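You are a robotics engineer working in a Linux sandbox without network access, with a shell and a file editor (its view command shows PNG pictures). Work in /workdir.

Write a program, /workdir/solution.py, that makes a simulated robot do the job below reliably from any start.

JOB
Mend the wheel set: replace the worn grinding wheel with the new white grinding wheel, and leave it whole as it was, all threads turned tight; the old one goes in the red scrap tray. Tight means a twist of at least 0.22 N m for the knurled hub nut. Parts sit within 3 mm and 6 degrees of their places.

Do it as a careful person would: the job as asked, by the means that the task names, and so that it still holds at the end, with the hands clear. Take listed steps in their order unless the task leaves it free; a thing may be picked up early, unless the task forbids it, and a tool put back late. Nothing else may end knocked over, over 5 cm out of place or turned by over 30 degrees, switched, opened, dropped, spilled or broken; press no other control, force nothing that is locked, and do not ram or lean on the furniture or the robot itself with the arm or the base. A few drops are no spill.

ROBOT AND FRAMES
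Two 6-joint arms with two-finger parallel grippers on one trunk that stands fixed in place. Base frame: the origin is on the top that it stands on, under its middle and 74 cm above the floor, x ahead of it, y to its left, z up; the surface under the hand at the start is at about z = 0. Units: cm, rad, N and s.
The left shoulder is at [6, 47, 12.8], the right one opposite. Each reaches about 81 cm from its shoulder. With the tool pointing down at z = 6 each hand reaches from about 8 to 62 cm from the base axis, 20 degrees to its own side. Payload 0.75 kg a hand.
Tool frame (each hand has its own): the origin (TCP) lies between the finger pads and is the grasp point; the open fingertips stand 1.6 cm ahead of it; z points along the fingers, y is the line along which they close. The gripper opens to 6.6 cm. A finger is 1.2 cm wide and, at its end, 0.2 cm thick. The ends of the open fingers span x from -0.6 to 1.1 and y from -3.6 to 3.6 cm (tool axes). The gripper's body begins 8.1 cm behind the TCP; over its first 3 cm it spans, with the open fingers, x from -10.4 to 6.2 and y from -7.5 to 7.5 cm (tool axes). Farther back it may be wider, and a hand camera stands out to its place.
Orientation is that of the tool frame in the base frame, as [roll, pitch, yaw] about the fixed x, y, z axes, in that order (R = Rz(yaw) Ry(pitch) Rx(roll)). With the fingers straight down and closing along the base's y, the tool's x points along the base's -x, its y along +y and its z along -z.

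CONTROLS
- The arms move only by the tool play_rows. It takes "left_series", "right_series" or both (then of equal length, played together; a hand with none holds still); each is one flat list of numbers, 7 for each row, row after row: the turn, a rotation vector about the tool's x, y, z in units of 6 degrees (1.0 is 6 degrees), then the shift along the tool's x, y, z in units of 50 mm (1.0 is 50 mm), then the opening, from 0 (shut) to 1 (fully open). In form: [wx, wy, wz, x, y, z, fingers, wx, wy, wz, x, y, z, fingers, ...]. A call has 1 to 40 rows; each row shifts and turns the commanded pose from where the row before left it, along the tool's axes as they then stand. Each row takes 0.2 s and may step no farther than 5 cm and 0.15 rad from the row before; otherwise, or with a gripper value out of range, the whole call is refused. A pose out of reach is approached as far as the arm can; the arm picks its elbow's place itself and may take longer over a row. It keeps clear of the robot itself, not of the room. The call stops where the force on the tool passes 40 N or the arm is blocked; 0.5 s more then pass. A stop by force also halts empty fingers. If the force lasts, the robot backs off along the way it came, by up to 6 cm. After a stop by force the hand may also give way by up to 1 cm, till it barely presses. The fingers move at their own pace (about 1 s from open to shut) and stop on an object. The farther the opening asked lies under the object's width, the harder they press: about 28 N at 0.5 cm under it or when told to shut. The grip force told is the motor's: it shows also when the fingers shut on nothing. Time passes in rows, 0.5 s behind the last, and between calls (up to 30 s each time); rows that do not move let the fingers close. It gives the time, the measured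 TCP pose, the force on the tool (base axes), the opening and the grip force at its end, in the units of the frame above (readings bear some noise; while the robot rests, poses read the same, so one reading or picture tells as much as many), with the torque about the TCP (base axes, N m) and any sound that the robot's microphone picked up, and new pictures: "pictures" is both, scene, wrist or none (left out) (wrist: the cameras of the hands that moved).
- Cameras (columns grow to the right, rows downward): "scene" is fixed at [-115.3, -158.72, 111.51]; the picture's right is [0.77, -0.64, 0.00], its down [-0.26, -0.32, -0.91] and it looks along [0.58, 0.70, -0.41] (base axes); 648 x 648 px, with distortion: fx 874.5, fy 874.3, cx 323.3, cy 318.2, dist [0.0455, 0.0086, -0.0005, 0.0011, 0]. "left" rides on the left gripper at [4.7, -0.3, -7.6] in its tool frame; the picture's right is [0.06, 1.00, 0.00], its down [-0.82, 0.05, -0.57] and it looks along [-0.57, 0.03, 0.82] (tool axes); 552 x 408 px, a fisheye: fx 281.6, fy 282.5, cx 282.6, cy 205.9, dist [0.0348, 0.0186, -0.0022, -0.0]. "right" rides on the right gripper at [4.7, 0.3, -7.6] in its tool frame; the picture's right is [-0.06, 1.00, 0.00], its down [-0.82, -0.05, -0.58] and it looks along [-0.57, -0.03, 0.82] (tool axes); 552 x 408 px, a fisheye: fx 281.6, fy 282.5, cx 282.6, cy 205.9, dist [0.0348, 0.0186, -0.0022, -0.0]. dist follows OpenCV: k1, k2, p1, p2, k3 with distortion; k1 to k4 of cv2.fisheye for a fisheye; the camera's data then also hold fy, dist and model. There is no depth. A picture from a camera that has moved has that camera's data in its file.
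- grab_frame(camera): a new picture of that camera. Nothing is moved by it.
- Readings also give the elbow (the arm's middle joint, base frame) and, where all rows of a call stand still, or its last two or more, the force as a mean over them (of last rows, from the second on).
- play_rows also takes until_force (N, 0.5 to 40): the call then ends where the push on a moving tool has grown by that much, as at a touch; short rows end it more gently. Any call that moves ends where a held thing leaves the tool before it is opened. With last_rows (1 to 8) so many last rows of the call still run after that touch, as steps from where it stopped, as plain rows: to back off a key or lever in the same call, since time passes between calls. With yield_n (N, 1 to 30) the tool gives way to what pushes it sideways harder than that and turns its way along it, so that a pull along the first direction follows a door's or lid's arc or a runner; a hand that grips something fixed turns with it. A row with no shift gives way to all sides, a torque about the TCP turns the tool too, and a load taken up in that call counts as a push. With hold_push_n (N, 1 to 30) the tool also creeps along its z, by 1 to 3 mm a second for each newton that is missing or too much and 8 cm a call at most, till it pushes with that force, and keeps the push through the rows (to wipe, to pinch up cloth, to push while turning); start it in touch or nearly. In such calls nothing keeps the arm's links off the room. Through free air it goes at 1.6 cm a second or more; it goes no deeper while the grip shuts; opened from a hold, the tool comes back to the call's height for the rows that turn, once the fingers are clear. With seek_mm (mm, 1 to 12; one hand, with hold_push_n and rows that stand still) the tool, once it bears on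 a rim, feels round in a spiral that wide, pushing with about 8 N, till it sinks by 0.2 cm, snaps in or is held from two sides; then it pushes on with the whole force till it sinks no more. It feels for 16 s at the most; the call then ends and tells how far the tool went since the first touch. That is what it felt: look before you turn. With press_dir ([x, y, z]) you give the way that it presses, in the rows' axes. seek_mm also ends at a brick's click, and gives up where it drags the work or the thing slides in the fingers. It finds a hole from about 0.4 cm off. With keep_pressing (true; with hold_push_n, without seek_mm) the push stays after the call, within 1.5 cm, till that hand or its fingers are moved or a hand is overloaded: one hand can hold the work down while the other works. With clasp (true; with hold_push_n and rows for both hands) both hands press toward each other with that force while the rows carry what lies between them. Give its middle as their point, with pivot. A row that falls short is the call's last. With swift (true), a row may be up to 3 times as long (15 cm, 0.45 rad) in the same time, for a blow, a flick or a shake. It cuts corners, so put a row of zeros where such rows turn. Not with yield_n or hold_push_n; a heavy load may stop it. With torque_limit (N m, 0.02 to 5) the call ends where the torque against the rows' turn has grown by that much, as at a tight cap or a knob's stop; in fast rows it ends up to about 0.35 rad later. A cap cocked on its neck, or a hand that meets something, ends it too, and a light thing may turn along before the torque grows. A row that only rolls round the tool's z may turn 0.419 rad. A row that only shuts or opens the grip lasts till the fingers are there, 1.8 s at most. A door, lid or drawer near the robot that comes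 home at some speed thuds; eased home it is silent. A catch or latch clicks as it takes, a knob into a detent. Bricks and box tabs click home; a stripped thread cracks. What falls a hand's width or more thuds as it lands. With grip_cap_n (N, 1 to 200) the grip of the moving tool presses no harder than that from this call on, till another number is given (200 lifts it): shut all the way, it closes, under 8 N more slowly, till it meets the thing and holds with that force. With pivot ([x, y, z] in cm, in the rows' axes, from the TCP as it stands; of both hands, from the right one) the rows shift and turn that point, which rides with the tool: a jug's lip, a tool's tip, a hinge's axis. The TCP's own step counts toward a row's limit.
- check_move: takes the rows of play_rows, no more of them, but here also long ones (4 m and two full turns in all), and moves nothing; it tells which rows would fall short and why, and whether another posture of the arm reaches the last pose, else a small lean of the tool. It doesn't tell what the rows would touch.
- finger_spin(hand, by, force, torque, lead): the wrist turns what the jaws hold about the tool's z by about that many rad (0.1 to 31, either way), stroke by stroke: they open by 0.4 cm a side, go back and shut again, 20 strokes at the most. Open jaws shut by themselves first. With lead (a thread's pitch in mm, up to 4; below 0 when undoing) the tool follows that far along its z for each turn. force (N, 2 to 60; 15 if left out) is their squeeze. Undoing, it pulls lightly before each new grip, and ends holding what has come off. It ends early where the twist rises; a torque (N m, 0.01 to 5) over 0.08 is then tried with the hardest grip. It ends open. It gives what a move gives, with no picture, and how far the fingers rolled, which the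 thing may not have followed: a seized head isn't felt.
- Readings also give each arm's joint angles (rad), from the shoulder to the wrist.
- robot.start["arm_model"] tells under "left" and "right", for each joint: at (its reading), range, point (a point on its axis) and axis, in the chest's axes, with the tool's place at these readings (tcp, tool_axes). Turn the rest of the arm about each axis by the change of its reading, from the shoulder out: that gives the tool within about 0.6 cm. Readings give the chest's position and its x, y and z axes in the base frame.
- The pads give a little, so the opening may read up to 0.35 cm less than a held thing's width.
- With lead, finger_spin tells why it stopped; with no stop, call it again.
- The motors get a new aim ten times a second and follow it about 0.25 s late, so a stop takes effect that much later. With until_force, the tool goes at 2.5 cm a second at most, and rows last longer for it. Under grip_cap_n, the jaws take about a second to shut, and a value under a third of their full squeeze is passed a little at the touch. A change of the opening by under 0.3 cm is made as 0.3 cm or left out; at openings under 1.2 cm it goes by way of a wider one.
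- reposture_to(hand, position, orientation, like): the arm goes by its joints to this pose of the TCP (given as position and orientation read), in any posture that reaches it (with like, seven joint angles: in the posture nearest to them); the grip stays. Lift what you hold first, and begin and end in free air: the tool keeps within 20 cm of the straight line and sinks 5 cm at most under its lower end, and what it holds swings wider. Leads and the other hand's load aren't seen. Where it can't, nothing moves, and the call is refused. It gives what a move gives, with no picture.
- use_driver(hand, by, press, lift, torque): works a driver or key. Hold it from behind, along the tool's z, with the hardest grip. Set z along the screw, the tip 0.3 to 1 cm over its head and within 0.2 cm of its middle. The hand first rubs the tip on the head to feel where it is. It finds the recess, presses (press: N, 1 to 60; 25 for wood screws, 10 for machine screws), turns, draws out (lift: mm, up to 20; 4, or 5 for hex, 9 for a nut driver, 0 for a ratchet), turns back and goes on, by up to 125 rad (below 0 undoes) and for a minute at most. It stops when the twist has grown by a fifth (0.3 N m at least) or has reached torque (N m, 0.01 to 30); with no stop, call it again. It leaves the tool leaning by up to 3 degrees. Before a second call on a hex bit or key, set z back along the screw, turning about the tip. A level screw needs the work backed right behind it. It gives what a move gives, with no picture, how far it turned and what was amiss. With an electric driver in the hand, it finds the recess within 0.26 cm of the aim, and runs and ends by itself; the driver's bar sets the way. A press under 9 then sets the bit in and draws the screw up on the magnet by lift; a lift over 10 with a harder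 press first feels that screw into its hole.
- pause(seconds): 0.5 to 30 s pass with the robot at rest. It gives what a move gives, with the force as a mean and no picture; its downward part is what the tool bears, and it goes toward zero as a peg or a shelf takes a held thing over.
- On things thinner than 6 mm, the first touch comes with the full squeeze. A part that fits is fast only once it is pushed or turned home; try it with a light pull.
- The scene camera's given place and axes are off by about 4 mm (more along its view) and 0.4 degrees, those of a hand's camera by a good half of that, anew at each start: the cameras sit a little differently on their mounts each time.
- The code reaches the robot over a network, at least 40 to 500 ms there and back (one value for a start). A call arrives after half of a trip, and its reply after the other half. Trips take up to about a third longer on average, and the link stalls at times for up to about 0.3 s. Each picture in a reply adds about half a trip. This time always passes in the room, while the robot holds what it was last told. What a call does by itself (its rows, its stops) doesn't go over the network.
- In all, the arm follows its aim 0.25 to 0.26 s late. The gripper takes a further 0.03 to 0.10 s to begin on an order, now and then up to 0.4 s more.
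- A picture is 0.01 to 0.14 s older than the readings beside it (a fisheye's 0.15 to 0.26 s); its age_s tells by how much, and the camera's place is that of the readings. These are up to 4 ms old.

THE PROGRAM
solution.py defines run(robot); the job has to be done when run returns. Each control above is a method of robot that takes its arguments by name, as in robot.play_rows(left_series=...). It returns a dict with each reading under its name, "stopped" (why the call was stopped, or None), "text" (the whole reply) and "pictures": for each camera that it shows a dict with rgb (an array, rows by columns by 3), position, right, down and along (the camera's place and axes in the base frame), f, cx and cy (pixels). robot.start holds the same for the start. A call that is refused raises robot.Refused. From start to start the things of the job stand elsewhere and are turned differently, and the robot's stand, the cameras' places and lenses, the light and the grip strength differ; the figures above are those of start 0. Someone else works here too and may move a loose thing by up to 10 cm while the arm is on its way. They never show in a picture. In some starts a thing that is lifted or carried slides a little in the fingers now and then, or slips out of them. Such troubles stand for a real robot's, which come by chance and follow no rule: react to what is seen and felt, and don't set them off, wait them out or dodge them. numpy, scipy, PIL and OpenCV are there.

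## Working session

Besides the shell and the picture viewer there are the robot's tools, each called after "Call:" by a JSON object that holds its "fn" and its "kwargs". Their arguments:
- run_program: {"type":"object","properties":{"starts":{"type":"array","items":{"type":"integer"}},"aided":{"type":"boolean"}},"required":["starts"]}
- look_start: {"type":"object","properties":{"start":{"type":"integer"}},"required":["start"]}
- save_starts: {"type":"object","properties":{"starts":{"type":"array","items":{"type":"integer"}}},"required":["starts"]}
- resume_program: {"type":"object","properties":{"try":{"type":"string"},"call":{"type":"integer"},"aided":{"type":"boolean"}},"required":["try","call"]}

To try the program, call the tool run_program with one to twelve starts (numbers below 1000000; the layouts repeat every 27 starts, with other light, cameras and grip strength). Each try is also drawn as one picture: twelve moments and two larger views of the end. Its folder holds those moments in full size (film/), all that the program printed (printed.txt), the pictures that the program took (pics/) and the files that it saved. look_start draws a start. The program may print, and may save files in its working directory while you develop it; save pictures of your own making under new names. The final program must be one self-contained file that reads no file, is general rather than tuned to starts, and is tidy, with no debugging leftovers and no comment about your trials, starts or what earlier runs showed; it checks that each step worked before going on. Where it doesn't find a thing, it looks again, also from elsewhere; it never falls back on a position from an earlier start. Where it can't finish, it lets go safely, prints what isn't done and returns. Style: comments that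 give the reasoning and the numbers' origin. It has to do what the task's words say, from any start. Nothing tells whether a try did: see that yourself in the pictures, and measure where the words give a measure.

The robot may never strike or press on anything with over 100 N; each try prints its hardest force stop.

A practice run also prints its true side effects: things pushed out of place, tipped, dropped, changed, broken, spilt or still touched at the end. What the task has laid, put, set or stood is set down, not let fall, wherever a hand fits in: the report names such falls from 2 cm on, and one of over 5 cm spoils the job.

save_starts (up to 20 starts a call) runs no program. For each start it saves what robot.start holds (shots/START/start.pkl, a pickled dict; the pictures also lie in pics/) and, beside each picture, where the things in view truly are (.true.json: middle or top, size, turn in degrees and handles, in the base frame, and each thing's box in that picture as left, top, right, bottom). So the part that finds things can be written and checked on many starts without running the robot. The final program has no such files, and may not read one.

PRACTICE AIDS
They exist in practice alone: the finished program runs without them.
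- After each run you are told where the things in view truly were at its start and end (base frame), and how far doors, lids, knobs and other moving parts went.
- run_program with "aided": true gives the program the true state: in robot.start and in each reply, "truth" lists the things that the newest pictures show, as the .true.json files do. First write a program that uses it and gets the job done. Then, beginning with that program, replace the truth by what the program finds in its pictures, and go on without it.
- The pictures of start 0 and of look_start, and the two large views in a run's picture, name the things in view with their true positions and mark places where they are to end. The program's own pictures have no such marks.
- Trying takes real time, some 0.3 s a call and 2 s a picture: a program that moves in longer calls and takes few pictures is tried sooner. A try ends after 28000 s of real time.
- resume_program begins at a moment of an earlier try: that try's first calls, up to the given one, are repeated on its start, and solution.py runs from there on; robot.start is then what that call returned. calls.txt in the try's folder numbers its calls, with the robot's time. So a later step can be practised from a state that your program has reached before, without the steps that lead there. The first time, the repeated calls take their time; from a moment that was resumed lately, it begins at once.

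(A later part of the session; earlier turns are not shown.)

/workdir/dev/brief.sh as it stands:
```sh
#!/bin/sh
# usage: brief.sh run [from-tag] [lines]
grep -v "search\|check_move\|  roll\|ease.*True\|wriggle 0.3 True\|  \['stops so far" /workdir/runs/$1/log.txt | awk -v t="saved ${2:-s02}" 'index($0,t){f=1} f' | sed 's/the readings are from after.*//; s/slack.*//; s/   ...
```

```bash
cd /workdir; sh dev/brief.sh 046_start158 s02 400 | awk '/DROP flange/{f=1} f' | head -130; cat runs/046_start158/printed.txt
```

```text
#158 260s DROP flange hand before call
#159 260s TRUTH steel flange [13. 2.3 18.5] -> [ 11.5 -10.2 0.8] 180
#159 260s TRUTH red scrap tray [ 14.2 -22.1 1.5] -> [ 12.9 -24.7 1.5] 0
#160 265s PRINT Trying again, since the flange is not in the fingers.
#161 265s LOCATE flange [ 13.26 -11.94 18.27] err [ 1.72 -1.99 18.27] tilt 0.1/180 true [11.5, -10.2, 0.8]
#168 272s fits 0.10 2 None flange [12.08 -8.52 2.9 ] err [1.21 1.86 2.1 ] tilt 90.0/180 true [11.5, -10.2, 0.8]
#168 272s fits 0.06 2 tray flange [ 12.05 -11.24 3.3 ] err [ 0.19 -0.56 2.5 ] tilt 90.0/180 true [11.5, -10.2, 0.8]
#168 272s fits 0.06 2 tray flange [ 12.18 -11.88 3. ] err [ 0.64 -1.93 3. ] tilt 0.0/180 true [11.5, -10.2, 0.8]
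#173 284s fits 0.05 3 tray flange [ 12.13 -11.31 3.3 ] err [ 0.22 -0.66 2.5 ] tilt 90.0/180 true [11.5, -10.2, 0.8]
#181 301s fits 0.07 4 None flange [13.62 -8.7 2.9 ] err [1.28 1.16 2.1 ] tilt 90.0/180 true [11.5, -10.2, 0.8]
#181 301s fits 0.05 4 tray flange [12. -9.56 3.3 ] err [-0.07 0.98 2.5 ] tilt 90.0/180 true [11.5, -10.2, 0.8]
#187 316s fits 0.04 5 None flange [-15.57 5.38 0. ] err [-27.11 15.33 0. ] tilt 0.0/180 true [11.5, -10.2, 0.8]
#187 316s fits 0.03 5 hub flange [11.4 4.15 14.6 ] err [-0.14 14.09 14.6 ] tilt 0.0/180 true [11.5, -10.2, 0.8]
#187 316s fits 0.05 5 pink wheel flange [14.01 10.1 12. ] err [ 2.47 20.04 12. ] tilt 0.0/180 true [11.5, -10.2, 0.8]
#187 316s fits 0.10 5 pink wheel flange [14.21 9.87 14.9 ] err [ 2.09 20.36 14.1 ] tilt 90.0/180 true [11.5, -10.2, 0.8]
#187 316s fits 0.13 5 nut flange [29.28 5.33 4.9 ] err [17.27 15.92 4.1 ] tilt 90.0/180 true [11.5, -10.2, 0.8]
#187 316s fits 0.05 5 tray flange [11.06 -9.42 3.3 ] err [-0.96 1.16 2.5 ] tilt 90.0/180 true [11.5, -10.2, 0.8]
#187 316s fits 0.05 5 white wheel flange [15.51 16.08 4.7 ] err [ 3.97 26.03 4.7 ] tilt 0.0/180 true [11.5, -10.2, 0.8]
#187 316s fits 0.08 5 white wheel flange [17.11 17.58 7.6 ] err [ 5.47 28.32 6.8 ] tilt 90.0/180 true [11.5, -10.2, 0.8]
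#187 316s fits 0.07 5 rest flange [16.79 16.07 6.3 ] err [ 5.16 26.81 5.5 ] tilt 90.0/180 true [11.5, -10.2, 0.8]
#187 316s fits 0.54 5 rest flange [28.29 18.5 3.4 ] err [16.75 28.44 3.4 ] tilt 0.0/180 true [11.5, -10.2, 0.8]
#187 316s fits 0.04 5 rest flange [25.12 17.72 6.3 ] err [14.19 28.18 5.5 ] tilt 90.0/180 true [11.5, -10.2, 0.8]
#187 316s fits 0.19 5 rest flange [14.91 30.55 3.4 ] err [ 3.37 40.49 3.4 ] tilt 0.0/180 true [11.5, -10.2, 0.8]
#187 316s LOCATED flange [28.29 18.5 3.4 ] err [16.75 28.44 3.4 ] tilt 0.0/180 true [11.5, -10.2, 0.8] rest
#187 316s PICK flange left bearing 75 roll 0 clear 2.5
#193 348s refind True flange [28.44 18.93 3.4 ] err [16.9 28.87 3.4 ] tilt 0.0/180 true [11.5, -10.2, 0.8]
#202 356s TRUTH wheel rest [10.7 18.3 2.3] -> [28.3 18.4 2.3] 0
#204 361s PRINT Trying again, since the flange did not come up.
#205 361s LOCATE flange [28.44 18.93 3.4 ] err [16.9 28.87 3.4 ] tilt 0.0/180 true [11.5, -10.2, 0.8]
#212 368s fits 0.04 2 None flange [47.49 12.77 2.9 ] err [35.15 22.79 2.1 ] tilt 90.0/180 true [11.5, -10.2, 0.8]
#212 368s fits 0.08 2 white wheel flange [14.91 22.14 4.7 ] err [ 3.37 32.09 4.7 ] tilt 0.0/180 true [11.5, -10.2, 0.8]
#212 368s fits 0.14 2 white wheel flange [15.92 21.94 7.6 ] err [ 5.11 32.22 6.8 ] tilt 90.0/180 true [11.5, -10.2, 0.8]
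#212 368s fits 0.07 2 rest flange [27.9 19.21 3.4 ] err [16.36 29.15 3.4 ] tilt 0.0/180 true [11.5, -10.2, 0.8]
#218 380s fits 0.06 3 None flange [42.48 12.69 0. ] err [30.94 22.64 0. ] tilt 0.0/180 true [11.5, -10.2, 0.8]
#218 380s fits 0.08 3 None flange [43.84 12.73 2.9 ] err [31.5 22.6 2.1] tilt 90.0/180 true [11.5, -10.2, 0.8]
#218 380s fits 0.04 3 white wheel flange [15.52 22.72 4.7 ] err [ 3.97 32.66 4.7 ] tilt 0.0/180 true [11.5, -10.2, 0.8]
#218 380s fits 0.04 3 white wheel flange [12.39 19.45 7.6 ] err [ 0.13 29.74 6.8 ] tilt 90.0/180 true [11.5, -10.2, 0.8]
#218 380s fits 0.09 3 rest flange [28.31 20.08 3.4 ] err [16.77 30.02 3.4 ] tilt 0.0/180 true [11.5, -10.2, 0.8]
#225 399s fits 0.05 4 None flange [43.51 12.8 0. ] err [31.97 22.75 0. ] tilt 0.0/180 true [11.5, -10.2, 0.8]
#225 399s fits 0.05 4 None flange [43.84 12.71 2.9 ] err [31.5 22.58 2.1 ] tilt 90.0/180 true [11.5, -10.2, 0.8]
#225 399s fits 0.04 4 white wheel flange [17.25 20.01 4.7 ] err [ 5.71 29.96 4.7 ] tilt 0.0/180 true [11.5, -10.2, 0.8]
#225 399s fits 0.09 4 white wheel flange [12.35 19.25 7.6 ] err [ 0.05 28.94 6.8 ] tilt 90.0/180 true [11.5, -10.2, 0.8]
#225 399s fits 0.09 4 rest flange [28.69 17.64 3.4 ] err [17.15 27.59 3.4 ] tilt 0.0/180 true [11.5, -10.2, 0.8]
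#233 423s fits 0.05 5 None flange [-13.29 29.07 0. ] err [-24.83 39.01 0. ] tilt 0.0/180 true [11.5, -10.2, 0.8]
#233 423s fits 0.08 5 None flange [-10.86 28.01 2.9 ] err [-23.19 38.11 2.1 ] tilt 90.0/180 true [11.5, -10.2, 0.8]
#233 423s fits 0.03 5 hub flange [11.92 3.92 14.6 ] err [ 0.38 13.87 14.6 ] tilt 0.0/180 true [11.5, -10.2, 0.8]
#233 423s fits 0.09 5 tray flange [ 12.73 -10.89 3.3 ] err [ 1.14 -0.15 2.5 ] tilt 90.0/180 true [11.5, -10.2, 0.8]
#233 423s fits 0.03 5 tray flange [ 16.58 -36.02 3. ] err [ 5.04 -26.08 3. ] tilt 0.0/180 true [11.5, -10.2, 0.8]
#233 423s fits 0.08 5 tray flange [ 14.44 -37.42 5.9 ] err [ 3.7 -27.4 5.1] tilt 90.0/180 true [11.5, -10.2, 0.8]
#233 423s fits 0.04 5 white wheel flange [16.49 21.11 4.7 ] err [ 4.95 31.06 4.7 ] tilt 0.0/180 true [11.5, -10.2, 0.8]
#233 423s fits 0.08 5 white wheel flange [12.35 18.84 7.6 ] err [ 0.03 28.62 6.8 ] tilt 90.0/180 true [11.5, -10.2, 0.8]
#233 423s fits 0.03 5 rest flange [10.3 11.96 6.3 ] err [-0.44 21.92 5.5 ] tilt 90.0/180 true [11.5, -10.2, 0.8]
#233 423s fits 0.09 5 rest flange [28.69 17.65 3.4 ] err [17.15 27.59 3.4 ] tilt 0.0/180 true [11.5, -10.2, 0.8]
#233 423s fits 0.07 5 rest flange [14.88 32.6 3.4 ] err [ 3.34 42.55 3.4 ] tilt 0.0/180 true [11.5, -10.2, 0.8]
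#240 459s fits 0.05 6 None flange [-13.33 29.06 0. ] err [-24.87 39.01 0. ] tilt 0.0/180 true [11.5, -10.2, 0.8]
#240 459s fits 0.09 6 None flange [-10.86 28.01 2.9 ] err [-23.18 38.1 2.1 ] tilt 90.0/180 true [11.5, -10.2, 0.8]
#240 459s fits 0.03 6 hub flange [11.87 3.84 14.6 ] err [ 0.33 13.78 14.6 ] tilt 0.0/180 true [11.5, -10.2, 0.8]
#240 459s fits 0.05 6 tray flange [ 10.4 -11.03 3.3 ] err [-0.6 -0.5 2.5] tilt 90.0/180 true [11.5, -10.2, 0.8]
#240 459s fits 0.09 6 tray flange [ 10.78 -11.55 3. ] err [-0.76 -1.61 3. ] tilt 0.0/180 true [11.5, -10.2, 0.8]
#240 459s fits 0.05 6 tray flange [ 10.22 -12.3 5.9 ] err [-0.69 -1.86 5.1 ] tilt 90.0/180 true [11.5, -10.2, 0.8]
#240 459s fits 0.04 6 white wheel flange [16.5 21.09 4.7 ] err [ 4.96 31.04 4.7 ] tilt 0.0/180 true [11.5, -10.2, 0.8]
#240 459s fits 0.05 6 white wheel flange [12.29 18.91 7.6 ] err [ 0.01 28.55 6.8 ] tilt 90.0/180 true [11.5, -10.2, 0.8]
#240 459s fits 0.06 6 rest flange [10.42 12.16 6.3 ] err [-0.32 22.11 5.5 ] tilt 90.0/180 true [11.5, -10.2, 0.8]
#240 459s fits 0.09 6 rest flange [28.69 17.64 3.4 ] err [17.15 27.59 3.4 ] tilt 0.0/180 true [11.5, -10.2, 0.8]
#240 459s fits 0.07 6 rest flange [14.88 32.6 3.4 ] err [ 3.34 42.55 3.4 ] tilt 0.0/180 true [11.5, -10.2, 0.8]
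#245 493s fits 0.09 7 None flange [42.97 11.92 0. ] err [31.43 21.86 0. ] tilt 0.0/180 true [11.5, -10.2, 0.8]
#245 493s fits 0.06 7 None flange [43.88 12.71 2.9 ] err [31.54 22.56 2.1 ] tilt 90.0/180 true [11.5, -10.2, 0.8]
#245 493s fits 0.03 7 hub flange [11.87 3.83 14.6 ] err [ 0.33 13.77 14.6 ] tilt 0.0/180 true [11.5, -10.2, 0.8]
#245 493s fits 0.05 7 tray flange [ 10.42 -11. 3.3 ] err [-0.55 -0.49 2.5 ] tilt 90.0/180 true [11.5, -10.2, 0.8]
#245 493s fits 0.09 7 tray flange [ 10.78 -11.56 3. ] err [-0.76 -1.61 3. ] tilt 0.0/180 true [11.5, -10.2, 0.8]
#245 493s fits 0.06 7 tray flange [ 10.24 -12.32 5.9 ] err [-0.68 -1.88 5.1 ] tilt 90.0/180 true [11.5, -10.2, 0.8]
#245 493s fits 0.02 7 white wheel flange [16.08 21.12 4.7 ] err [ 4.54 31.06 4.7 ] tilt 0.0/180 true [11.5, -10.2, 0.8]
#245 493s fits 0.05 7 white wheel flange [12.06 18.92 7.6 ] err [-0.19 28.49 6.8 ] tilt 90.0/180 true [11.5, -10.2, 0.8]
#245 493s fits 0.06 7 rest flange [10.15 12.17 6.3 ] err [-0.59 22.17 5.5 ] tilt 90.0/180 true [11.5, -10.2, 0.8]
#245 493s fits 0.09 7 rest flange [28.69 17.64 3.4 ] err [17.15 27.59 3.4 ] tilt 0.0/180 true [11.5, -10.2, 0.8]
#245 493s fits 0.08 7 rest flange [14.36 33.3 3.4 ] err [ 2.81 43.24 3.4 ] tilt 0.0/180 true [11.5, -10.2, 0.8]
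#246 524s REFUSED reposture_to it found no way there; nothing moved
#246 524s REFUSED reposture_to it found no way there; nothing moved
#247 529s REFUSED reposture_to it found no way there; nothing moved
#252 537s fits 0.08 8 None flange [43.02 11.91 0. ] err [31.48 21.85 0. ] tilt 0.0/180 true [11.5, -10.2, 0.8]
#252 537s fits 0.09 8 None flange [43.83 12.72 2.9 ] err [31.49 22.6 2.1 ] tilt 90.0/180 true [11.5, -10.2, 0.8]
#252 537s fits 0.03 8 hub flange [11.57 4.21 14.6 ] err [ 0.03 14.15 14.6 ] tilt 0.0/180 true [11.5, -10.2, 0.8]
#252 537s fits 0.07 8 tray flange [ 10.23 -11.71 3.3 ] err [-0.63 -1.35 2.5 ] tilt 90.0/180 true [11.5, -10.2, 0.8]
#252 537s fits 0.06 8 tray flange [ 10.77 -11.55 3. ] err [-0.77 -1.61 3. ] tilt 0.0/180 true [11.5, -10.2, 0.8]
#252 537s fits 0.02 8 white wheel flange [16.03 21.14 4.7 ] err [ 4.49 31.08 4.7 ] tilt 0.0/180 true [11.5, -10.2, 0.8]
#252 537s fits 0.03 8 rest flange [17.03 17.52 6.3 ] err [ 5.18 28.2 5.5 ] tilt 90.0/180 true [11.5, -10.2, 0.8]
#252 537s fits 0.09 8 rest flange [28.69 17.64 3.4 ] err [17.15 27.59 3.4 ] tilt 0.0/180 true [11.5, -10.2, 0.8]
#252 537s fits 0.05 8 rest flange [13.83 32.92 3.4 ] err [ 2.29 42.86 3.4 ] tilt 0.0/180 true [11.5, -10.2, 0.8]
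#252 537s REFUSED reposture_to it found no way there; nothing moved
#259 583s fits 0.10 9 None flange [43.01 11.92 0. ] err [31.47 21.87 0. ] tilt 0.0/180 true [11.5, -10.2, 0.8]
#259 583s fits 0.04 9 None flange [44.08 12.72 2.9 ] err [31.75 22.5 2.1 ] tilt 90.0/180 true [11.5, -10.2, 0.8]
#259 583s fits 0.06 9 tray flange [ 10.15 -11.78 3.3 ] err [-0.72 -1.4 2.5 ] tilt 90.0/180 true [11.5, -10.2, 0.8]
#259 583s fits 0.06 9 tray flange [ 10.77 -11.55 3. ] err [-0.77 -1.61 3. ] tilt 0.0/180 true [11.5, -10.2, 0.8]
#259 583s fits 0.03 9 white wheel flange [17.32 20.04 4.7 ] err [ 5.78 29.98 4.7 ] tilt 0.0/180 true [11.5, -10.2, 0.8]
#259 583s fits 0.03 9 rest flange [17.07 17.43 6.3 ] err [ 5.2 28.1 5.5] tilt 90.0/180 true [11.5, -10.2, 0.8]
#259 583s fits 0.06 9 rest flange [28.34 17.33 3.4 ] err [16.8 27.28 3.4 ] tilt 0.0/180 true [11.5, -10.2, 0.8]
#259 583s fits 0.07 9 rest flange [14.38 33.25 3.4 ] err [ 2.84 43.19 3.4 ] tilt 0.0/180 true [11.5, -10.2, 0.8]
#265 624s fits 0.10 10 None flange [43.01 11.92 0. ] err [31.47 21.86 0. ] tilt 0.0/180 true [11.5, -10.2, 0.8]
#265 624s fits 0.05 10 None flange [44.02 12.72 2.9 ] err [31.69 22.54 2.1 ] tilt 90.0/180 true [11.5, -10.2, 0.8]
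#265 624s fits 0.06 10 tray flange [ 10.23 -11.7 3.3 ] err [-0.63 -1.33 2.5 ] tilt 90.0/180 true [11.5, -10.2, 0.8]
#265 624s fits 0.05 10 tray flange [ 10.71 -11.53 3. ] err [-0.83 -1.59 3. ] tilt 0.0/180 true [11.5, -10.2, 0.8]
#265 624s fits 0.04 10 white wheel flange [17.33 20.01 4.7 ] err [ 5.79 29.96 4.7 ] tilt 0.0/180 true [11.5, -10.2, 0.8]
#265 624s fits 0.04 10 rest flange [17.28 17.5 6.3 ] err [ 5.35 28.14 5.5 ] tilt 90.0/180 true [11.5, -10.2, 0.8]
#265 624s fits 0.06 10 rest flange [28.34 17.33 3.4 ] err [16.8 27.28 3.4 ] tilt 0.0/180 true [11.5, -10.2, 0.8]
#265 624s fits 0.07 10 rest flange [14.44 33.1 3.4 ] err [ 2.9 43.05 3.4 ] tilt 0.0/180 true [11.5, -10.2, 0.8]
#265 624s LOCATED flange [15.92 21.94 7.6 ] err [ 5.11 32.22 6.8 ] tilt 90.0/180 true [11.5, -10.2, 0.8] white wheel
#265 624s TIP flange [15.92 21.94 7.6 ] err [ 5.11 32.22 6.8 ] tilt 90.0/180 true [11.5, -10.2, 0.8]
#285 682s TIPPED flange [15.92 21.94 7.6 ] err [ 5.11 32.22 6.8 ] tilt 90.0/180 true [11.5, -10.2, 0.8]
#286 682s LOCATE flange [15.92 21.94 7.6 ] err [ 5.11 32.22 6.8 ] tilt 90.0/180 true [11.5, -10.2, 0.8]
#294 691s fits 0.05 2 pink wheel flange [ 7.52 12.47 14.9 ] err [-3.76 23.16 14.1 ] tilt 90.0/180 true [11.5, -10.2, 0.8]
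#294 691s fits 0.11 2 white wheel flange [ 7.99 12.08 4.7 ] err [-3.55 22.02 4.7 ] tilt 0.0/180 true [11.5, -10.2, 0.8]
#294 691s fits 0.07 2 white wheel flange [ 9.07 12.3 7.6 ] err [-2.06 22.93 6.8 ] tilt 90.0/180 true [11.5, -10.2, 0.8]
#294 691s fits 0.04 2 rest flange [ 5.87 17.62 6.3 ] err [-6.42 27.83 5.5 ] tilt 90.0/180 true [11.5, -10.2, 0.8]
#294 691s fits 0.13 2 rest flange [28.28 17.22 3.4 ] err [16.74 27.17 3.4 ] tilt 0.0/180 true [11.5, -10.2, 0.8]
#294 691s fits 0.07 2 rest flange [28.59 15.77 6.3 ] err [17.13 26.51 5.5 ] tilt 90.0/180 true [11.5, -10.2, 0.8]
#294 691s fits 0.10 2 rest flange [14.66 31.69 3.4 ] err [ 3.12 41.64 3.4 ] tilt 0.0/180 true [11.5, -10.2, 0.8]
#294 691s fits 0.08 2 rest flange [12.03 31.15 6.3 ] err [ 1.08 41.63 5.5 ] tilt 90.0/180 true [11.5, -10.2, 0.8]
#300 707s fits 0.03 3 white wheel flange [ 5.4 15.85 4.7 ] err [-6.14 25.79 4.7 ] tilt 0.0/180 true [11.5, -10.2, 0.8]
#300 707s fits 0.04 3 white wheel flange [ 7.93 12.59 7.6 ] err [-3.1 23.15 6.8 ] tilt 90.0/180 true [11.5, -10.2, 0.8]
#300 707s fits 0.04 3 rest flange [14.71 13.34 6.3 ] err [ 3.71 23.88 5.5 ] tilt 90.0/180 true [11.5, -10.2, 0.8]
#300 707s fits 0.09 3 rest flange [27.5 19.48 3.4 ] err [15.96 29.43 3.4 ] tilt 0.0/180 true [11.5, -10.2, 0.8]
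#300 707s fits 0.06 3 rest flange [13.7 32.63 3.4 ] err [ 2.16 42.58 3.4 ] tilt 0.0/180 true [11.5, -10.2, 0.8]
#303 721s REFUSED reposture_to it found no way there; nothing moved
#307 726s fits 0.05 4 white wheel flange [ 8.02 12.06 4.7 ] err [-3.52 22.01 4.7 ] tilt 0.0/180 true [11.5, -10.2, 0.8]
#307 726s fits 0.03 4 white wheel flange [ 5.67 14.19 7.6 ] err [-5.46 24.82 6.8 ] tilt 90.0/180 true [11.5, -10.2, 0.8]
#307 726s fits 0.04 4 rest flange [ 5.26 15.07 6.3 ] err [-5.7 25.56 5.5 ] tilt 90.0/180 true [11.5, -10.2, 0.8]
#307 726s fits 0.06 4 rest flange [28.18 16.83 3.4 ] err [16.64 26.77 3.4 ] tilt 0.0/180 true [11.5, -10.2, 0.8]
#307 726s fits 0.07 4 rest flange [14.11 31.58 3.4 ] err [ 2.57 41.52 3.4 ] tilt 0.0/180 true [11.5, -10.2, 0.8]
#315 760s fits 0.03 5 None flange [-14.3 35.51 -0. ] err [-25.84 45.46 -0. ] tilt 0.0/180 true [11.5, -10.2, 0.8]
#315 760s fits 0.03 5 None flange [-13.96 34.11 2.9 ] err [-25.28 44.82 2.1 ] tilt 90.0/180 true [11.5, -10.2, 0.8]
Trying again, since the flange is not in the fingers.
Trying again, since the flange did not come up.
Trying again, since the flange did not come up.
Trying again, since the flange is not where it was.
Trying again, since no clear route for the right arm.
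Trying again, since the flange is not where it was.
Trying again, since the flange is not where it was.
```

```bash
cd /workdir; cat src/20_things.py; sed -n 1,278p src/30_vision.py
```

```text
# ---------------------------------------------------------------- the things

# Colours (RGB) of upward faces in even light, on a scale where the bench has the first one.
COLOURS = {"bench": (140, 165, 195), "pink": (270, 198, 210), "label": (76, 110, 190),
           "white": (262, 267, 266), "black": (62, 64, 69), "brass": (192, 166, 80),
           "steel": (184, 189, 197), "green": (68, 140, 96), "tan": (172, 174, 170),
           "soot": (88, 90, 93), "faded": (112, 130, 164), "blue": (25, 45, 100),
           "red": (140, 27, 31), "grey": (130, 130, 128), "paper": (215, 210, 200)}


def disc(radius, foot, top, colour, bore=0.0):
    return ("disc", (radius, bore), foot, top, colour)


def block(half_x, half_y, foot, top, colour):
    return ("block", (half_x, half_y), foot, top, colour)


def wheel_shape(colour):
    """150 x 13 x 31.75 mm, as printed on the wheels' labels."""
    return [disc(7.5, 0, 1.3, colour, 1.7), disc(3.97, 1.3, 1.31, "label", 1.7)]


# Sizes in cm as measured in pictures, each thing from the middle of its foot and with the piece that
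# is gripped first. The leaflet's block is larger than its sheet, since it is placed less exactly.
SHAPES = {
    "hub": [block(6, 6, 0, 1.05, "blue"), disc(2.4, 1.05, 5.9, "blue"), disc(2.9, 5.9, 6.9, "steel"),
            disc(1.52, 6.9, 14.9, "steel"), disc(1.3, 14.9, 16.65, "steel")],
    "worn wheel": [disc(7.5, 0, 1.3, "soot", 1.7), disc(6.85, 1.3, 1.305, "tan", 1.7),
                   disc(3.97, 1.3, 1.31, "faded", 1.7)],
    "white wheel": wheel_shape("white"), "pink wheel": wheel_shape("pink"),
    "spacer": [disc(2.9, 0, 2.5, "green", 1.66)], "flange": [disc(2.9, 0, 1.6, "steel", 1.66)],
    "collar": [disc(2.25, 0, 1.5, "brass", 1.66)], "nut": [disc(2.44, 0, 2.0, "black", 1.43)],
    "rest": [disc(2.8, 0.63, 3.4, "white"), disc(4.5, 0, 0.63, "black"), disc(1.2, 3.4, 4.3, "white")],
    "tray": [block(10, 11, 0, 3, "red")],
    "leaflet": [block(1.5, 22, 0, 32, "paper")],
    "mast foot": [disc(5.0, 0, 4.3, "grey"), disc(4.0, 4.3, 11, "blue")], "mast": [disc(3.0, 0, 52, "blue")],
}

# Height of each part's foot on the hub: the hub's shoulder plus the parts under it.
SEATS = {"worn wheel": 6.9, "white wheel": 6.9, "spacer": 8.2, "pink wheel": 10.7, "flange": 12.0,
         "collar": 13.6, "nut": 15.15}
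SPINDLE_TIP, SPINDLE_STEP = 16.65, 14.6  # under the step a bore has only 0.6 mm of play
ON_REST, IN_TRAY = 3.4, 0.4  # heights of a wheel's foot there


def circle(radius, z, count=16):
    t = np.linspace(0, 2 * np.pi, count, endpoint=False)
    return np.column_stack([radius * np.cos(t), radius * np.sin(t), z + 0 * t])


def rectangle(half_x, half_y, z):
    points = circle(1, z, 24)
    points[:, :2] *= [half_x, half_y] / np.abs(points[:, :2]).max(1, keepdims=True)
    return points


def sheet(ys, zs, x=0.0):
    return np.array([(x, y, z) for y in ys for z in zs])


def wheel_marks(colour):
    return [(circle(7.0, 1.3), colour, True), (circle(4.6, 1.3), colour, True),
            (circle(3.5, 1.3), "label", True), (circle(8.5, 0.65), colour, False)]


def ring_marks(name):
    _, (radius, bore), _, top, colour = SHAPES[name][0]
    face = [(circle(bore + share * (radius - bore), top), colour, True) for share in (0.7, 0.3)]
    return face + [(circle(radius + 1.0, top / 2), colour, False)]


def rim_marks(ring):
    """For a ring that stands on its rim, and so may show either face or neither."""
    return [(circle(ring.radius + out, z), ring.colour, out < 0)
            for out in (-0.3, 0.5) for z in (-out, ring.height + out)]


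# How a thing is recognised: groups of points on and around it that must, or must not, have a colour.
MARKS = {
    "pink wheel": wheel_marks("pink"), "white wheel": wheel_marks("white"),
    "worn wheel": [(circle(7.2, 1.3), "soot", True), (circle(6.2, 1.3), "tan", True),
                   (circle(4.6, 1.3), "tan", True), (circle(3.4, 1.3), "faded", True)],
    **{name: ring_marks(name) for name in ("spacer", "flange", "collar", "nut")},
    "rest": [(circle(2.1, 3.4), "white", True), (circle(3.9, 0.63), "black", True),
             (circle(5.4, 0), "black", False)],
    "tray": [(rectangle(9.2, 10.2, 2.5), "red", True), (rectangle(11.3, 12.3, 1.5), "red", False)],
    "leaflet": [(sheet((-20, 20), np.arange(2, 30, 3)), "paper", True),
                (sheet(np.arange(-18, 19, 3), (1.0, 29.5)), "paper", True),
                (sheet((-22.5, 22.5), np.arange(1, 14, 2)), "paper", False),
                (sheet(np.arange(-18, 19, 3), (-0.8,), -1.3), "paper", False)],
}


class Thing:
    """A thing of known shape, its pose, and what it is `on` (None: the bench)."""

    def __init__(self, name, p, R=None, on=None):
        self.name, self.pieces, self.on = name, SHAPES[name], on
        self.p, self.R = np.array(p, float), np.eye(3) if R is None else R
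        _, (self.radius, _), _, self.height, self.colour = self.pieces[0]
        self.is_wheel = name.endswith("wheel")
        self.outlined = name not in ("leaflet", "mast", "mast foot")  # those shapes are only rough

    @property
    def on_rim(self):
        return abs(self.R[2, 2]) < 0.1

    def distance(self, P):
        X = (P - self.p) @ self.R
        radial = np.hypot(X[..., 0], X[..., 1])[..., None]
        found = []
        for kind, size, foot, top, _ in self.pieces:
            across = radial - size[0] if kind == "disc" else np.abs(X[..., :2]) - size
            if self.name == "tray":  # only its walls, 0.5 cm thick, stand in the way
                across = np.abs(box_distance(across)[..., None] + 0.25) - 0.25
            along = np.abs(X[..., 2:] - (foot + top) / 2) - (top - foot) / 2
            found.append(box_distance(np.concatenate([across, along], -1)))
        return np.min(found, 0)

    def outline(self, eye, step):
        """Points on all edges that `eye` might see, and the edges' directions (own frame)."""
        eye = (eye - self.p) @ self.R
        points, tangents = [], []

        def line(a, b):
            count = int(np.linalg.norm(b - a) / step)
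            points.append(a + np.outer((np.arange(count) + 0.5) / max(count, 1), b - a))
            tangents.append(np.tile(unit(b - a), (count, 1)))

        for kind, size, foot, top, _ in self.pieces:
            for z in (top, foot) if top - foot > 0.1 else (top,):
                if kind == "block":
                    corners = np.array([(x * size[0], y * size[1], z)
                                        for x, y in ((1, 1), (1, -1), (-1, -1), (-1, 1))])
                    for i in range(4):
                        line(corners[i], corners[i - 1])
                else:
                    for radius in filter(None, size):
                        points.append(circle(radius, z, max(12, int(2 * np.pi * radius / step))))
                        tangents.append(np.cross(UP, points[-1]) / radius)
            if kind == "disc" and np.hypot(*eye[:2]) > size[0]:
                for side in (-1, 1):
                    t = np.arctan2(eye[1], eye[0]) + side * np.arccos(size[0] / np.hypot(*eye[:2]))
                    line(size[0] * heading(t) + foot * UP, size[0] * heading(t) + top * UP)
        return np.vstack(points), np.vstack(tangents)


def cast_rays(things, eye, rays):
    """For each ray: how far it goes, the colour it meets and a number for that face (0: bench)."""
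    depth = np.where(rays[:, 2] < -1e-6, eye[2] / np.maximum(-rays[:, 2], 1e-6), 1e4)
    colour = np.tile(np.array(COLOURS["bench"], float), (len(rays), 1))
    face, number = np.zeros(len(rays), int), 0
    for thing in things:
        o, d = (eye - thing.p) @ thing.R, rays @ thing.R
        d = np.where(np.abs(d) < 1e-9, 1e-9, d)
        a, b = d[:, 0] ** 2 + d[:, 1] ** 2, d[:, :2] @ o[:2]

        def through_tube(radius):
            square = b * b - a * (o[:2] @ o[:2] - radius ** 2)
            root = np.sqrt(np.maximum(square, 0))
            return (-b - root) / a, np.where(square > 0, (root - b) / a, -1e5)

        for kind, size, foot, top, name in thing.pieces:
            number += 2
            near, far = np.sort([(foot - o[2]) / d[:, 2], (top - o[2]) / d[:, 2]], axis=0)
            if kind == "disc":
                enter, leave = through_tube(size[0])
            else:
                walls = np.sort([(s * np.array(size) - o[:2]) / d[:, :2] for s in (-1, 1)], axis=0)
                enter, leave = walls[0].max(1), walls[1].min(1)
            t = np.maximum(near, enter)
            if kind == "disc" and size[1]:
                enter, out = through_tube(size[1])
                t = np.where((enter < t) & (t < out), out, t)
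            hit = (t < np.minimum(far, leave)) & (t > 0) & (t < depth)
            upright = (t > near)[hit]
            depth[hit], face[hit] = t[hit], number + upright
            colour[hit] = np.outer(np.where(upright, 0.72, 1.0), COLOURS[name])  # sides get less light
    return depth, colour, face


# ---------------------------------------------------------------- pictures

# The hull of one finger in the tool frame (x, y beyond its inner tip, z).
FINGER_HULL = np.array([(-0.6, 0, 1.7), (0.7, 0, 1.7), (0.7, 0.3, 1.7), (3.4, 0.4, -4.8), (3.4, 2.9, -4.8),
                        (-3, 0.4, -5.5), (-3, 2.9, -5.5), (-2.4, 0.5, -8), (-2.4, 3, -8), (2, 3, -7)])


def tint(colour):
    """A colour without its brightness; the offset keeps the grain of dark pixels out of it."""
    return unit(colour + 12.0)


def likeness(colour, expected):
    return np.exp(-np.square(tint(colour) - tint(expected)).sum(-1) / 0.04)


def camera_axes(picture):
    left, _, right = np.linalg.svd(np.column_stack([picture[k] for k in ("right", "down", "along")]))
    return left @ right


class View:
    """A picture from a hand. Its camera stands where the arm's calibrated chain puts it, plus a
    `slack` (shift and turn) of its own."""

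    def __init__(self, picture, arm, room):
        self.picture, self.arm, self.q = picture, arm, arm.q.copy()
        self.rgb = picture["rgb"].astype(np.float32)
        self.slack = np.zeros(6)
        self.place()
        self.mask_fingers(arm.gap)
        self.balance(room)

    def mounted(self):
        p, R = self.arm.chain.pose(self.q)
        error = self.arm.chain.error
        return p + R @ (self.arm.camera_p + error[11:14]), R @ from_rotvec(error[14:]) @ self.arm.camera_R

    def place(self):
        p, R = self.mounted()
        self.p, self.R = p + self.slack[:3], from_rotvec(self.slack[3:]) @ R

    def error_jacobian(self):
        """How the camera shifts and turns with each of the arm's error figures."""
        error, columns = self.arm.chain.error, []
        p, R = self.mounted()
        for i in range(len(error)):
            error[i] += 1e-4
            p1, R1 = self.mounted()
            error[i] -= 1e-4
            columns.append(np.r_[p1 - p, to_rotvec(R1 @ R.T)] / 1e-4)
        return np.array(columns).T

    def mask_fingers(self, gap):
        p, R = self.arm.chain.pose(self.q)
        mask = np.zeros(self.rgb.shape[:2], np.uint8)
        for side in (-1, 1):
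            hull = (FINGER_HULL + [0, gap / 2, 0]) * [1, side, 1]
            points = np.array([a + t * (b - a) for a in hull for b in hull for t in (0, 0.25, 0.5)])
            cv2.fillConvexPoly(mask, cv2.convexHull(self.project(points @ R.T + p).astype(np.int32)), 1)
        self.clear = cv2.dilate(mask, np.ones((17, 17), np.uint8)) == 0
        fingers = self.rgb[mask > 0]
        self.black = fingers[fingers.max(1) <= max(70, np.percentile(fingers.max(1), 20))].mean(0) + 1e-3

    def balance(self, room):
        """Take out exposure and colour cast by the bench: that is what shows between the known
        things round the work and is somewhat bluer than the black fingers."""
        P = np.mgrid[-23:24:1.5, -45:46:1.5, 0:1].reshape(3, -1).T + [room.middle[0], 0, 0]
        uv, bare = self.project(P), cast_rays(room.things, self.p, unit(P - self.p))[2] == 0
        seen = self.sample(uv[None])[0][self.shows(uv) & bare] + 1
        bluer = seen[:, 2] / seen[:, 0] * self.black[0] / self.black[2]
        seen = seen[(bluer > 1.06) & (bluer < 1.7) & (seen[:, 1] > 45)]
        if len(seen) > 40:
            self.arm.gain = COLOURS["bench"] / np.median(seen, 0)
        self.rgb *= self.arm.gain

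    def off_centre(self, angle):
        """The fisheye's distance from the picture's centre, in focal lengths, for an angle off its axis."""
        return angle * np.polyval(np.r_[self.picture["dist"][::-1], 1], angle * angle)

    def project(self, P):
        X, picture = (P - self.p) @ self.R, self.picture
        r = np.hypot(X[..., :1], X[..., 1:2]) + 1e-9
        scale = self.off_centre(np.minimum(np.arctan2(r, X[..., 2:]), 1.6)) / r
        return X[..., :2] * scale * [picture["f"], picture["fy"]] + [picture["cx"], picture["cy"]]

    def depths(self, things):
        """How far each pixel's ray goes till it meets one of the things, for every fourth pixel."""
        picture, angles = self.picture, np.linspace(0, 1.6, 80)
        v, u = np.mgrid[2:self.rgb.shape[0]:4, 2:self.rgb.shape[1]:4]
        x, y = (u - picture["cx"]) / picture["f"], (v - picture["cy"]) / picture["fy"]
        r = np.hypot(x, y) + 1e-9
        angle = np.interp(r, self.off_centre(angles), angles)
        rays = np.stack([x / r * np.sin(angle), y / r * np.sin(angle), np.cos(angle)], -1) @ self.R.T
        return cast_rays(things, self.p, rays.reshape(-1, 3))[0].reshape(u.shape)

    def coloured(self, name):
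        """How much each pixel has a named colour, from 0 to 1; shade and shine are allowed for."""
        expected = np.array(COLOURS[name], np.float32)
        # A channel that the camera has clipped may well have been as bright as expected.
        seen = np.where(self.picture["rgb"] > 248, np.maximum(self.rgb, expected), self.rgb)
        seen = cv2.GaussianBlur(seen, (0, 0), 0.8)
        spread = 0.065 + 0.33 * np.linalg.norm(tint(expected) - tint(0 * expected))  # strong colours vary more
        brighter = np.log((seen.mean(2) + 20) / (expected.mean() + 20))
        off = (np.square((tint(seen) - tint(expected)) / spread).sum(2)
               + np.square(brighter / (1.0 if name in ("steel", "brass", "red") else 0.65)))
        return 1 / (1 + off ** 2)

    def misfit(self, thing, things):
        """The area in which the picture disagrees with the silhouette of a thing of one colour."""
        covered = self.depths([thing]) < self.depths([t for t in things if t is not thing])
        return (np.abs(covered - self.coloured(thing.colour)[2::4, 2::4]) * self.clear[2::4, 2::4]).sum()

    def shows(self, uv, border=4):
        """Which pixel places lie in the picture and not behind the hand's own fingers."""
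        limit = np.array(self.clear.shape[::-1]) - 1
        inside = ((uv > border) & (uv < limit - border)).all(-1)
        at = np.clip(uv, 0, limit).round().astype(int)
        return inside & self.clear[at[..., 1], at[..., 0]]

    def sample(self, uv):
        uv = uv.astype(np.float32)
        return cv2.remap(self.rgb, uv[..., 0], uv[..., 1], cv2.INTER_LINEAR, borderMode=cv2.BORDER_REPLICATE)


class Search:
    """Looks for a thing in some views by its marks; marks that the `others` hide don't count."""

    def __init__(self, views, thing, others):
        self.views, self.thing = views, thing
        self.marks = rim_marks(thing) if thing.on_rim else MARKS[thing.name]
        self.depths = [view.depths([t for t in others if t is not thing]) for view in views]
        self.colours = [{colour: view.coloured(colour) for _, colour, _ in self.marks} for view in views]

    def scores(self, trials):
        """From 0 to 1 for each trial (x, y, z, further turn about the vertical)."""
        trials = np.atleast_2d(trials)
        turns, total = about(2, trials[:, 3]) @ self.thing.R, 1.0
        for points, colour, wanted in self.marks:
            P = trials[:, None, :3] + points @ np.swapaxes(turns, 1, 2)
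            good = seen = 0
            for view, depths, colours in zip(self.views, self.depths, self.colours):
                uv = view.project(P)
                shown = view.shows(uv)
                u, v = np.moveaxis((uv * shown[..., None]).round().astype(int), -1, 0)
                shown &= np.linalg.norm(P - view.p, axis=-1) < depths[v // 4, u // 4] + 1.5
                like = colours[colour][v, u]
                good, seen = good + (shown * (like if wanted else 1 - like)).sum(1), seen + shown.sum(1)
            total = total * good / np.maximum(seen, 0.5 * len(points))  # half of a group has to be in view
        return total ** (1 / len(self.marks))

    def best(self, trials, step, turn=0.0):
        """The best of trials that lie `step` and `turn` apart, refined between them, and its score."""
        for _ in range(4):
            scores = self.scores(trials)
            # The score has a flat top, so take the middle of that.
            found = trials[scores.argmax()]
            near = (np.abs(trials - found) <= [1.01 * step, 1.01 * step, 0.01, 1.01 * turn]).all(1)
            found = trials[near & (scores >= scores.max() - 0.01)].mean(0)
            step, turn = step / 2, turn / 2
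            trials = found + np.mgrid[-2:3, -2:3, 0:1, -2:3].reshape(4, -1).T * [step, step, 0, turn]
            trials = np.unique(trials, axis=0)
        return found, scores.max()


class Edges:
    """The edges of the things that a view should show, with the colours on their two sides."""

    def __init__(self, view, things, spacing=4.0):
        self.view = view
        pixel, rows = 1 / view.picture["f"], []
        for i, thing in enumerate(things):
            if thing.outlined:
                own, along = thing.outline(view.p, spacing * pixel * np.linalg.norm(thing.p - view.p))
                rows.append(np.column_stack([own, own @ thing.R.T + thing.p, along @ thing.R.T,
                                             np.full(len(own), i)]))
        rows = np.vstack(rows)
        rows = rows[view.shows(view.project(rows[:, 3:6]))]
        rays = unit(rows[:, 3:6] - view.p)
        across = unit(np.cross(rays, rows[:, 6:9]))
        depth = cast_rays(things, view.p, rays)[0]
        (_, a, face_a), (_, b, face_b), (_, _, wide_a), (_, _, wide_b) = (
            cast_rays(things, view.p, rays + across * pixel * k) for k in (0.7, -0.7, 2.5, -2.5))
        # Keep edges that nothing hides and that have 2.5 pixels of one face on either side.
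        keep = ((depth > np.linalg.norm(rows[:, 3:6] - view.p, axis=1) - 0.15) & (face_a != face_b)
                & (face_a == wide_a) & (face_b == wide_b))
        rows, self.a, self.b = rows[keep], a[keep], b[keep]
        self.own, self.P, self.thing = rows[:, :3], rows[:, 3:6], rows[:, 9].astype(int)
        self.uv = view.project(self.P)
        along = unit(view.project(self.P + 0.01 * rows[:, 6:9]) - self.uv)
        self.normal = along[:, ::-1] * [1, -1]
        outward = view.project(self.P + 0.01 * across[keep]) - self.uv
        self.normal *= np.sign((outward * self.normal).sum(1))[:, None]
        self.target, self.score = self.uv, np.zeros(len(rows))
        self.miss = self.weight = self.score

    def match(self, reach):
        """Find each edge in the picture within `reach` pixels along its normal."""
        if not len(self.uv):
            return
        s = np.arange(-reach - 3, reach + 3.01, 0.5)
        line = self.uv[:, None] + s[:, None] * self.normal[:, None]
        sideways = self.normal[:, None, ::-1] * [1, -1]
        colours = np.mean([self.view.sample(line + k * sideways) for k in (-1.2, 0, 1.2)], 0)
        a = (colours[:, 9:-3] + colours[:, 8:-4] + colours[:, 7:-5]) / 3
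        b = (colours[:, 3:-9] + colours[:, 4:-8] + colours[:, 5:-7]) / 3
        step, s = np.linalg.norm(a - b, axis=2), s[6:-6]
        like_a = likeness(colours[:, 11:-1], self.a[:, None])
        like_b = likeness(colours[:, 1:-11], self.b[:, None])
        sense = np.maximum((unit(a - b) * unit(self.a - self.b)[:, None]).sum(2), 0)
        contrast = np.tanh(step / (0.06 * np.linalg.norm(a + b, axis=2) + 5))
        score = contrast * (0.25 + 0.75 * sense) * (0.3 * (like_a + like_b) + 0.4 * like_a * like_b)
        peak = np.pad((step[:, 1:-1] >= step[:, :-2]) & (step[:, 1:-1] > step[:, 2:]), ((0, 0), (1, 1)))
        j = np.clip((score * peak * np.exp(-0.5 * (s / reach) ** 2)).argmax(1), 1, len(s) - 2)
        i = np.arange(len(j))
        before, at, after = step[i, j - 1], step[i, j], step[i, j + 1]
        offset = s[j] + 0.25 * np.clip((before - after) / np.minimum(before - 2 * at + after, -1e-6), -1, 1)
        self.target = self.uv + offset[:, None] * self.normal
        self.score = (score * peak)[i, j]


def adjust(views, things, loose=(), slack=(0.03, 0.001), arms=(), reaches=(6, 4, 3, 2), edges=None):
    """Fit poses so that the things' edges fall on those in the pictures (robust Gauss-Newton).

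    loose: (things that move as one, spreads of their shift and turn), one entry for each group.
    slack: spreads (cm, rad) of each hand camera's own shift and turn.
    arms: the arms whose error figures are fitted too.
    edges: matches to begin with. Returns the matches of each view."""
    first_view, first_arm = 6 * len(loose), 6 * (len(loose) + len(views))
    count = len(ERROR_SPREAD)
    spreads = np.concatenate([spread for _, spread in loose] + [np.repeat(slack, 3)] * len(views)
                             + [ERROR_SPREAD] * len(arms))
    stiffness = 1 / np.maximum(spreads, 1e-6) ** 2
    moved = np.zeros(first_view)
    for reach in reaches:
        if edges is None or reach is not reaches[0]:
            edges = [Edges(view, things) for view in views]
            for found in edges:
                found.match(reach)
        by_error = [view.error_jacobian() if view.arm in arms else None for view in views]
        for _ in range(4):
            H = np.diag(stiffness)
            g = -stiffness * np.concatenate([moved] + [view.slack for view in views]
                                            + [arm.chain.error for arm in arms])
            places, turns = np.array([t.p for t in things]), np.array([t.R for t in things])
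            for k, (view, found) in enumerate(zip(views, edges)):
                P = places[found.thing] + np.einsum("nij,nj->ni", turns[found.thing], found.own)
                uv = view.project(P)
                G = np.stack([((view.project(P + 0.01 * e) - uv) * found.normal).sum(1) / 0.01
                              for e in np.eye(3)], 1)
                found.miss = ((found.target - uv) * found.normal).sum(1)
                found.weight = found.score * (found.score > 0.12) / (1 + (found.miss / (0.3 * reach)) ** 2) ** 2
                J = np.zeros((len(P), len(g)))
                for i, (group, _) in enumerate(loose):
                    of = np.isin(found.thing, [things.index(t) for t in group])
                    J[of, 6 * i:6 * i + 6] = np.hstack([G, np.cross(P - group[0].p, G)])[of]
                camera = -np.hstack([G, np.cross(P - view.p, G)])
                J[:, first_view + 6 * k:first_view + 6 * k + 6] = camera
                if by_error[k] is not None:
                    at = first_arm + count * arms.index(view.arm)
                    J[:, at:at + count] = camera @ by_error[k]
                # Neighbouring edge points share their errors, so each counts as good to a pixel only.
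                H += J.T @ (J * found.weight[:, None])
                g += J.T @ (found.miss * found.weight)
            step = np.linalg.solve(H, g)
            moved += step[:first_view]
            for i, (group, _) in enumerate(loose):
                pivot, turn = group[0].p, from_rotvec(step[6 * i + 3:6 * i + 6])
                for thing in group:
                    thing.p, thing.R = pivot + turn @ (thing.p - pivot) + step[6 * i:6 * i + 3], turn @ thing.R
            for i, arm in enumerate(arms):
                arm.chain.error += step[first_arm + count * i:first_arm + count * (i + 1)]
            for k, view in enumerate(views):
                view.slack += step[first_view + 6 * k:first_view + 6 * k + 6]
                view.place()
    return edges
```

```bash
cd /workdir; sh dev/brief.sh 046_start168 s02 2000 | grep -n "DROP\|PRINT\|TRUTH knurled\|SCREWED\|STOPPED\|END\|TIP" | cut -c1-150 | head -60; echo; sh dev/brief.sh 046_start172 s02 2000 | grep -n "DROP\|PRINT\|SCREWED\|STOPPED\|END\|TIP\|force" | cut -c1-150 | head -60
```

```text
3:#99 184s DROP nut hand before call
4:#100 184s TRUTH knurled hub nut [18. 7.5 18.1] -> [28.8 3.4 1. ] 180
6:#101 189s PRINT Trying again, since the nut is not in the fingers.
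14:#125 217s TRUTH knurled hub nut [28.8 3.4 1. ] -> [28.9 3.5 2. ] 179
15:#126 218s TRUTH knurled hub nut [28.9 3.5 2. ] -> [28.8 3.5 3.8] 179
18:#132 224s TRUTH knurled hub nut [31.8 7.7 6.5] -> [32. 7.7 2. ] 177
19:#135 228s TRUTH knurled hub nut [32. 7.7 2. ] -> [31.9 7.6 1.1] 178
23:#150 245s DROP collar hand before call
24:#152 248s PRINT Trying again, since the collar is not in the fingers.
54:#243 372s PRINT Trying again, since the spacer is not in the fingers.
60:#262 399s DROP spacer hand before call
62:#266 405s PRINT Trying again, since the spacer is not in the fingers.
77:#313 481s PRINT Trying again, since the worn wheel did not come up.
94:#361 554s PRINT Trying again, since the robot will not let its hand go to the white wheel that way.
129:#516 785s DROP collar hand before call
132:#518 790s PRINT Trying again, since the collar is not in the fingers.
156:#594 881s TRUTH knurled hub nut [31.9 7.6 1.1] -> [31.6 7.7 1.7] 179
157:#595 882s TRUTH knurled hub nut [31.6 7.7 1.7] -> [31.6 7.8 4. ] 179
160:#665 1006s PRINT The nut went down by 8.2 turns and took a twist of 0.00 N m.
161:#665 1006s SCREWED False
162:#667 1008s PRINT Trying again, since the nut did not run down its thread and tighten.
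171:#793 1218s PRINT The nut went down by 8.2 turns and took a twist of 0.00 N m.
172:#793 1218s SCREWED False
173:#795 1220s PRINT Trying again, since the nut did not run down its thread and tighten.
182:#922 1429s PRINT The nut went down by 8.2 turns and took a twist of 0.00 N m.
183:#922 1429s SCREWED False
184:#924 1431s PRINT Trying again, since the nut did not run down its thread and tighten.
193:#1043 1634s PRINT The nut went down by 8.2 turns and took a twist of 0.00 N m.
194:#1043 1634s SCREWED False
195:#1045 1636s PRINT Trying again, since the nut did not run down its thread and tighten.
204:#1169 1843s PRINT The nut went down by 8.2 turns and took a twist of 0.00 N m.
205:#1169 1843s SCREWED False
206:#1171 1844s PRINT Trying again, since the nut did not run down its thread and tighten.
215:#1293 2051s PRINT The nut went down by 8.2 turns and took a twist of 0.00 N m.
216:#1293 2051s SCREWED False
217:#1295 2053s PRINT Trying again, since the nut did not run down its thread and tighten.
224:#1303 2061s TIP nut [21.72 16.24 14.44] err [ 4.98 9.27 -1.66] tilt 90.0/180 true [18.0, 7.4, 16.1]
225:#1323 2092s TIPPED nut [21.72 16.24 14.44] err [ 4.98 9.27 -1.66] tilt 90.0/180 true [18.0, 7.4, 16.1]
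277:#1380 2310s TIP nut [-6.82 38.79 2.44] err [-23.78 32.24 -13.66] tilt 90.0/180 true [18.0, 7.4, 16.1]
278:#1380 2310s STOPPED the nut stands on its rim where no hand can get at it Traceback (most recent call last):
302:#1382 2343s END [('nut', 'hub')] cpu 272.838107111 wall 1976.9946064949036

34:#192 378s DROP spacer hand before call
36:#196 386s PRINT Trying again, since the spacer is not in the fingers.
51:#245 474s PRINT Trying again, since the worn wheel did not come up.
61:#269 520s PRINT Trying again, since the worn wheel did not come up.
66:#293 563s play_rows stopped in row 10 (right hand): the force on the tool passed its limit at 40 N (
70:#297 574s PRINT Trying again, since the worn wheel did not come up.
93:#374 730s DROP spacer hand before call
96:#378 737s PRINT Trying again, since the spacer is not in the fingers.
135:#527 1002s DROP nut hand before call
139:#531 1010s PRINT Trying again, since the nut did not come up.
154:#605 1142s PRINT The nut went down by 4.2 turns and took a twist of 0.58 N m.
155:#605 1142s SCREWED True
158:#610 1149s END [] cpu 81.656751904 wall 888.4215757846832
```

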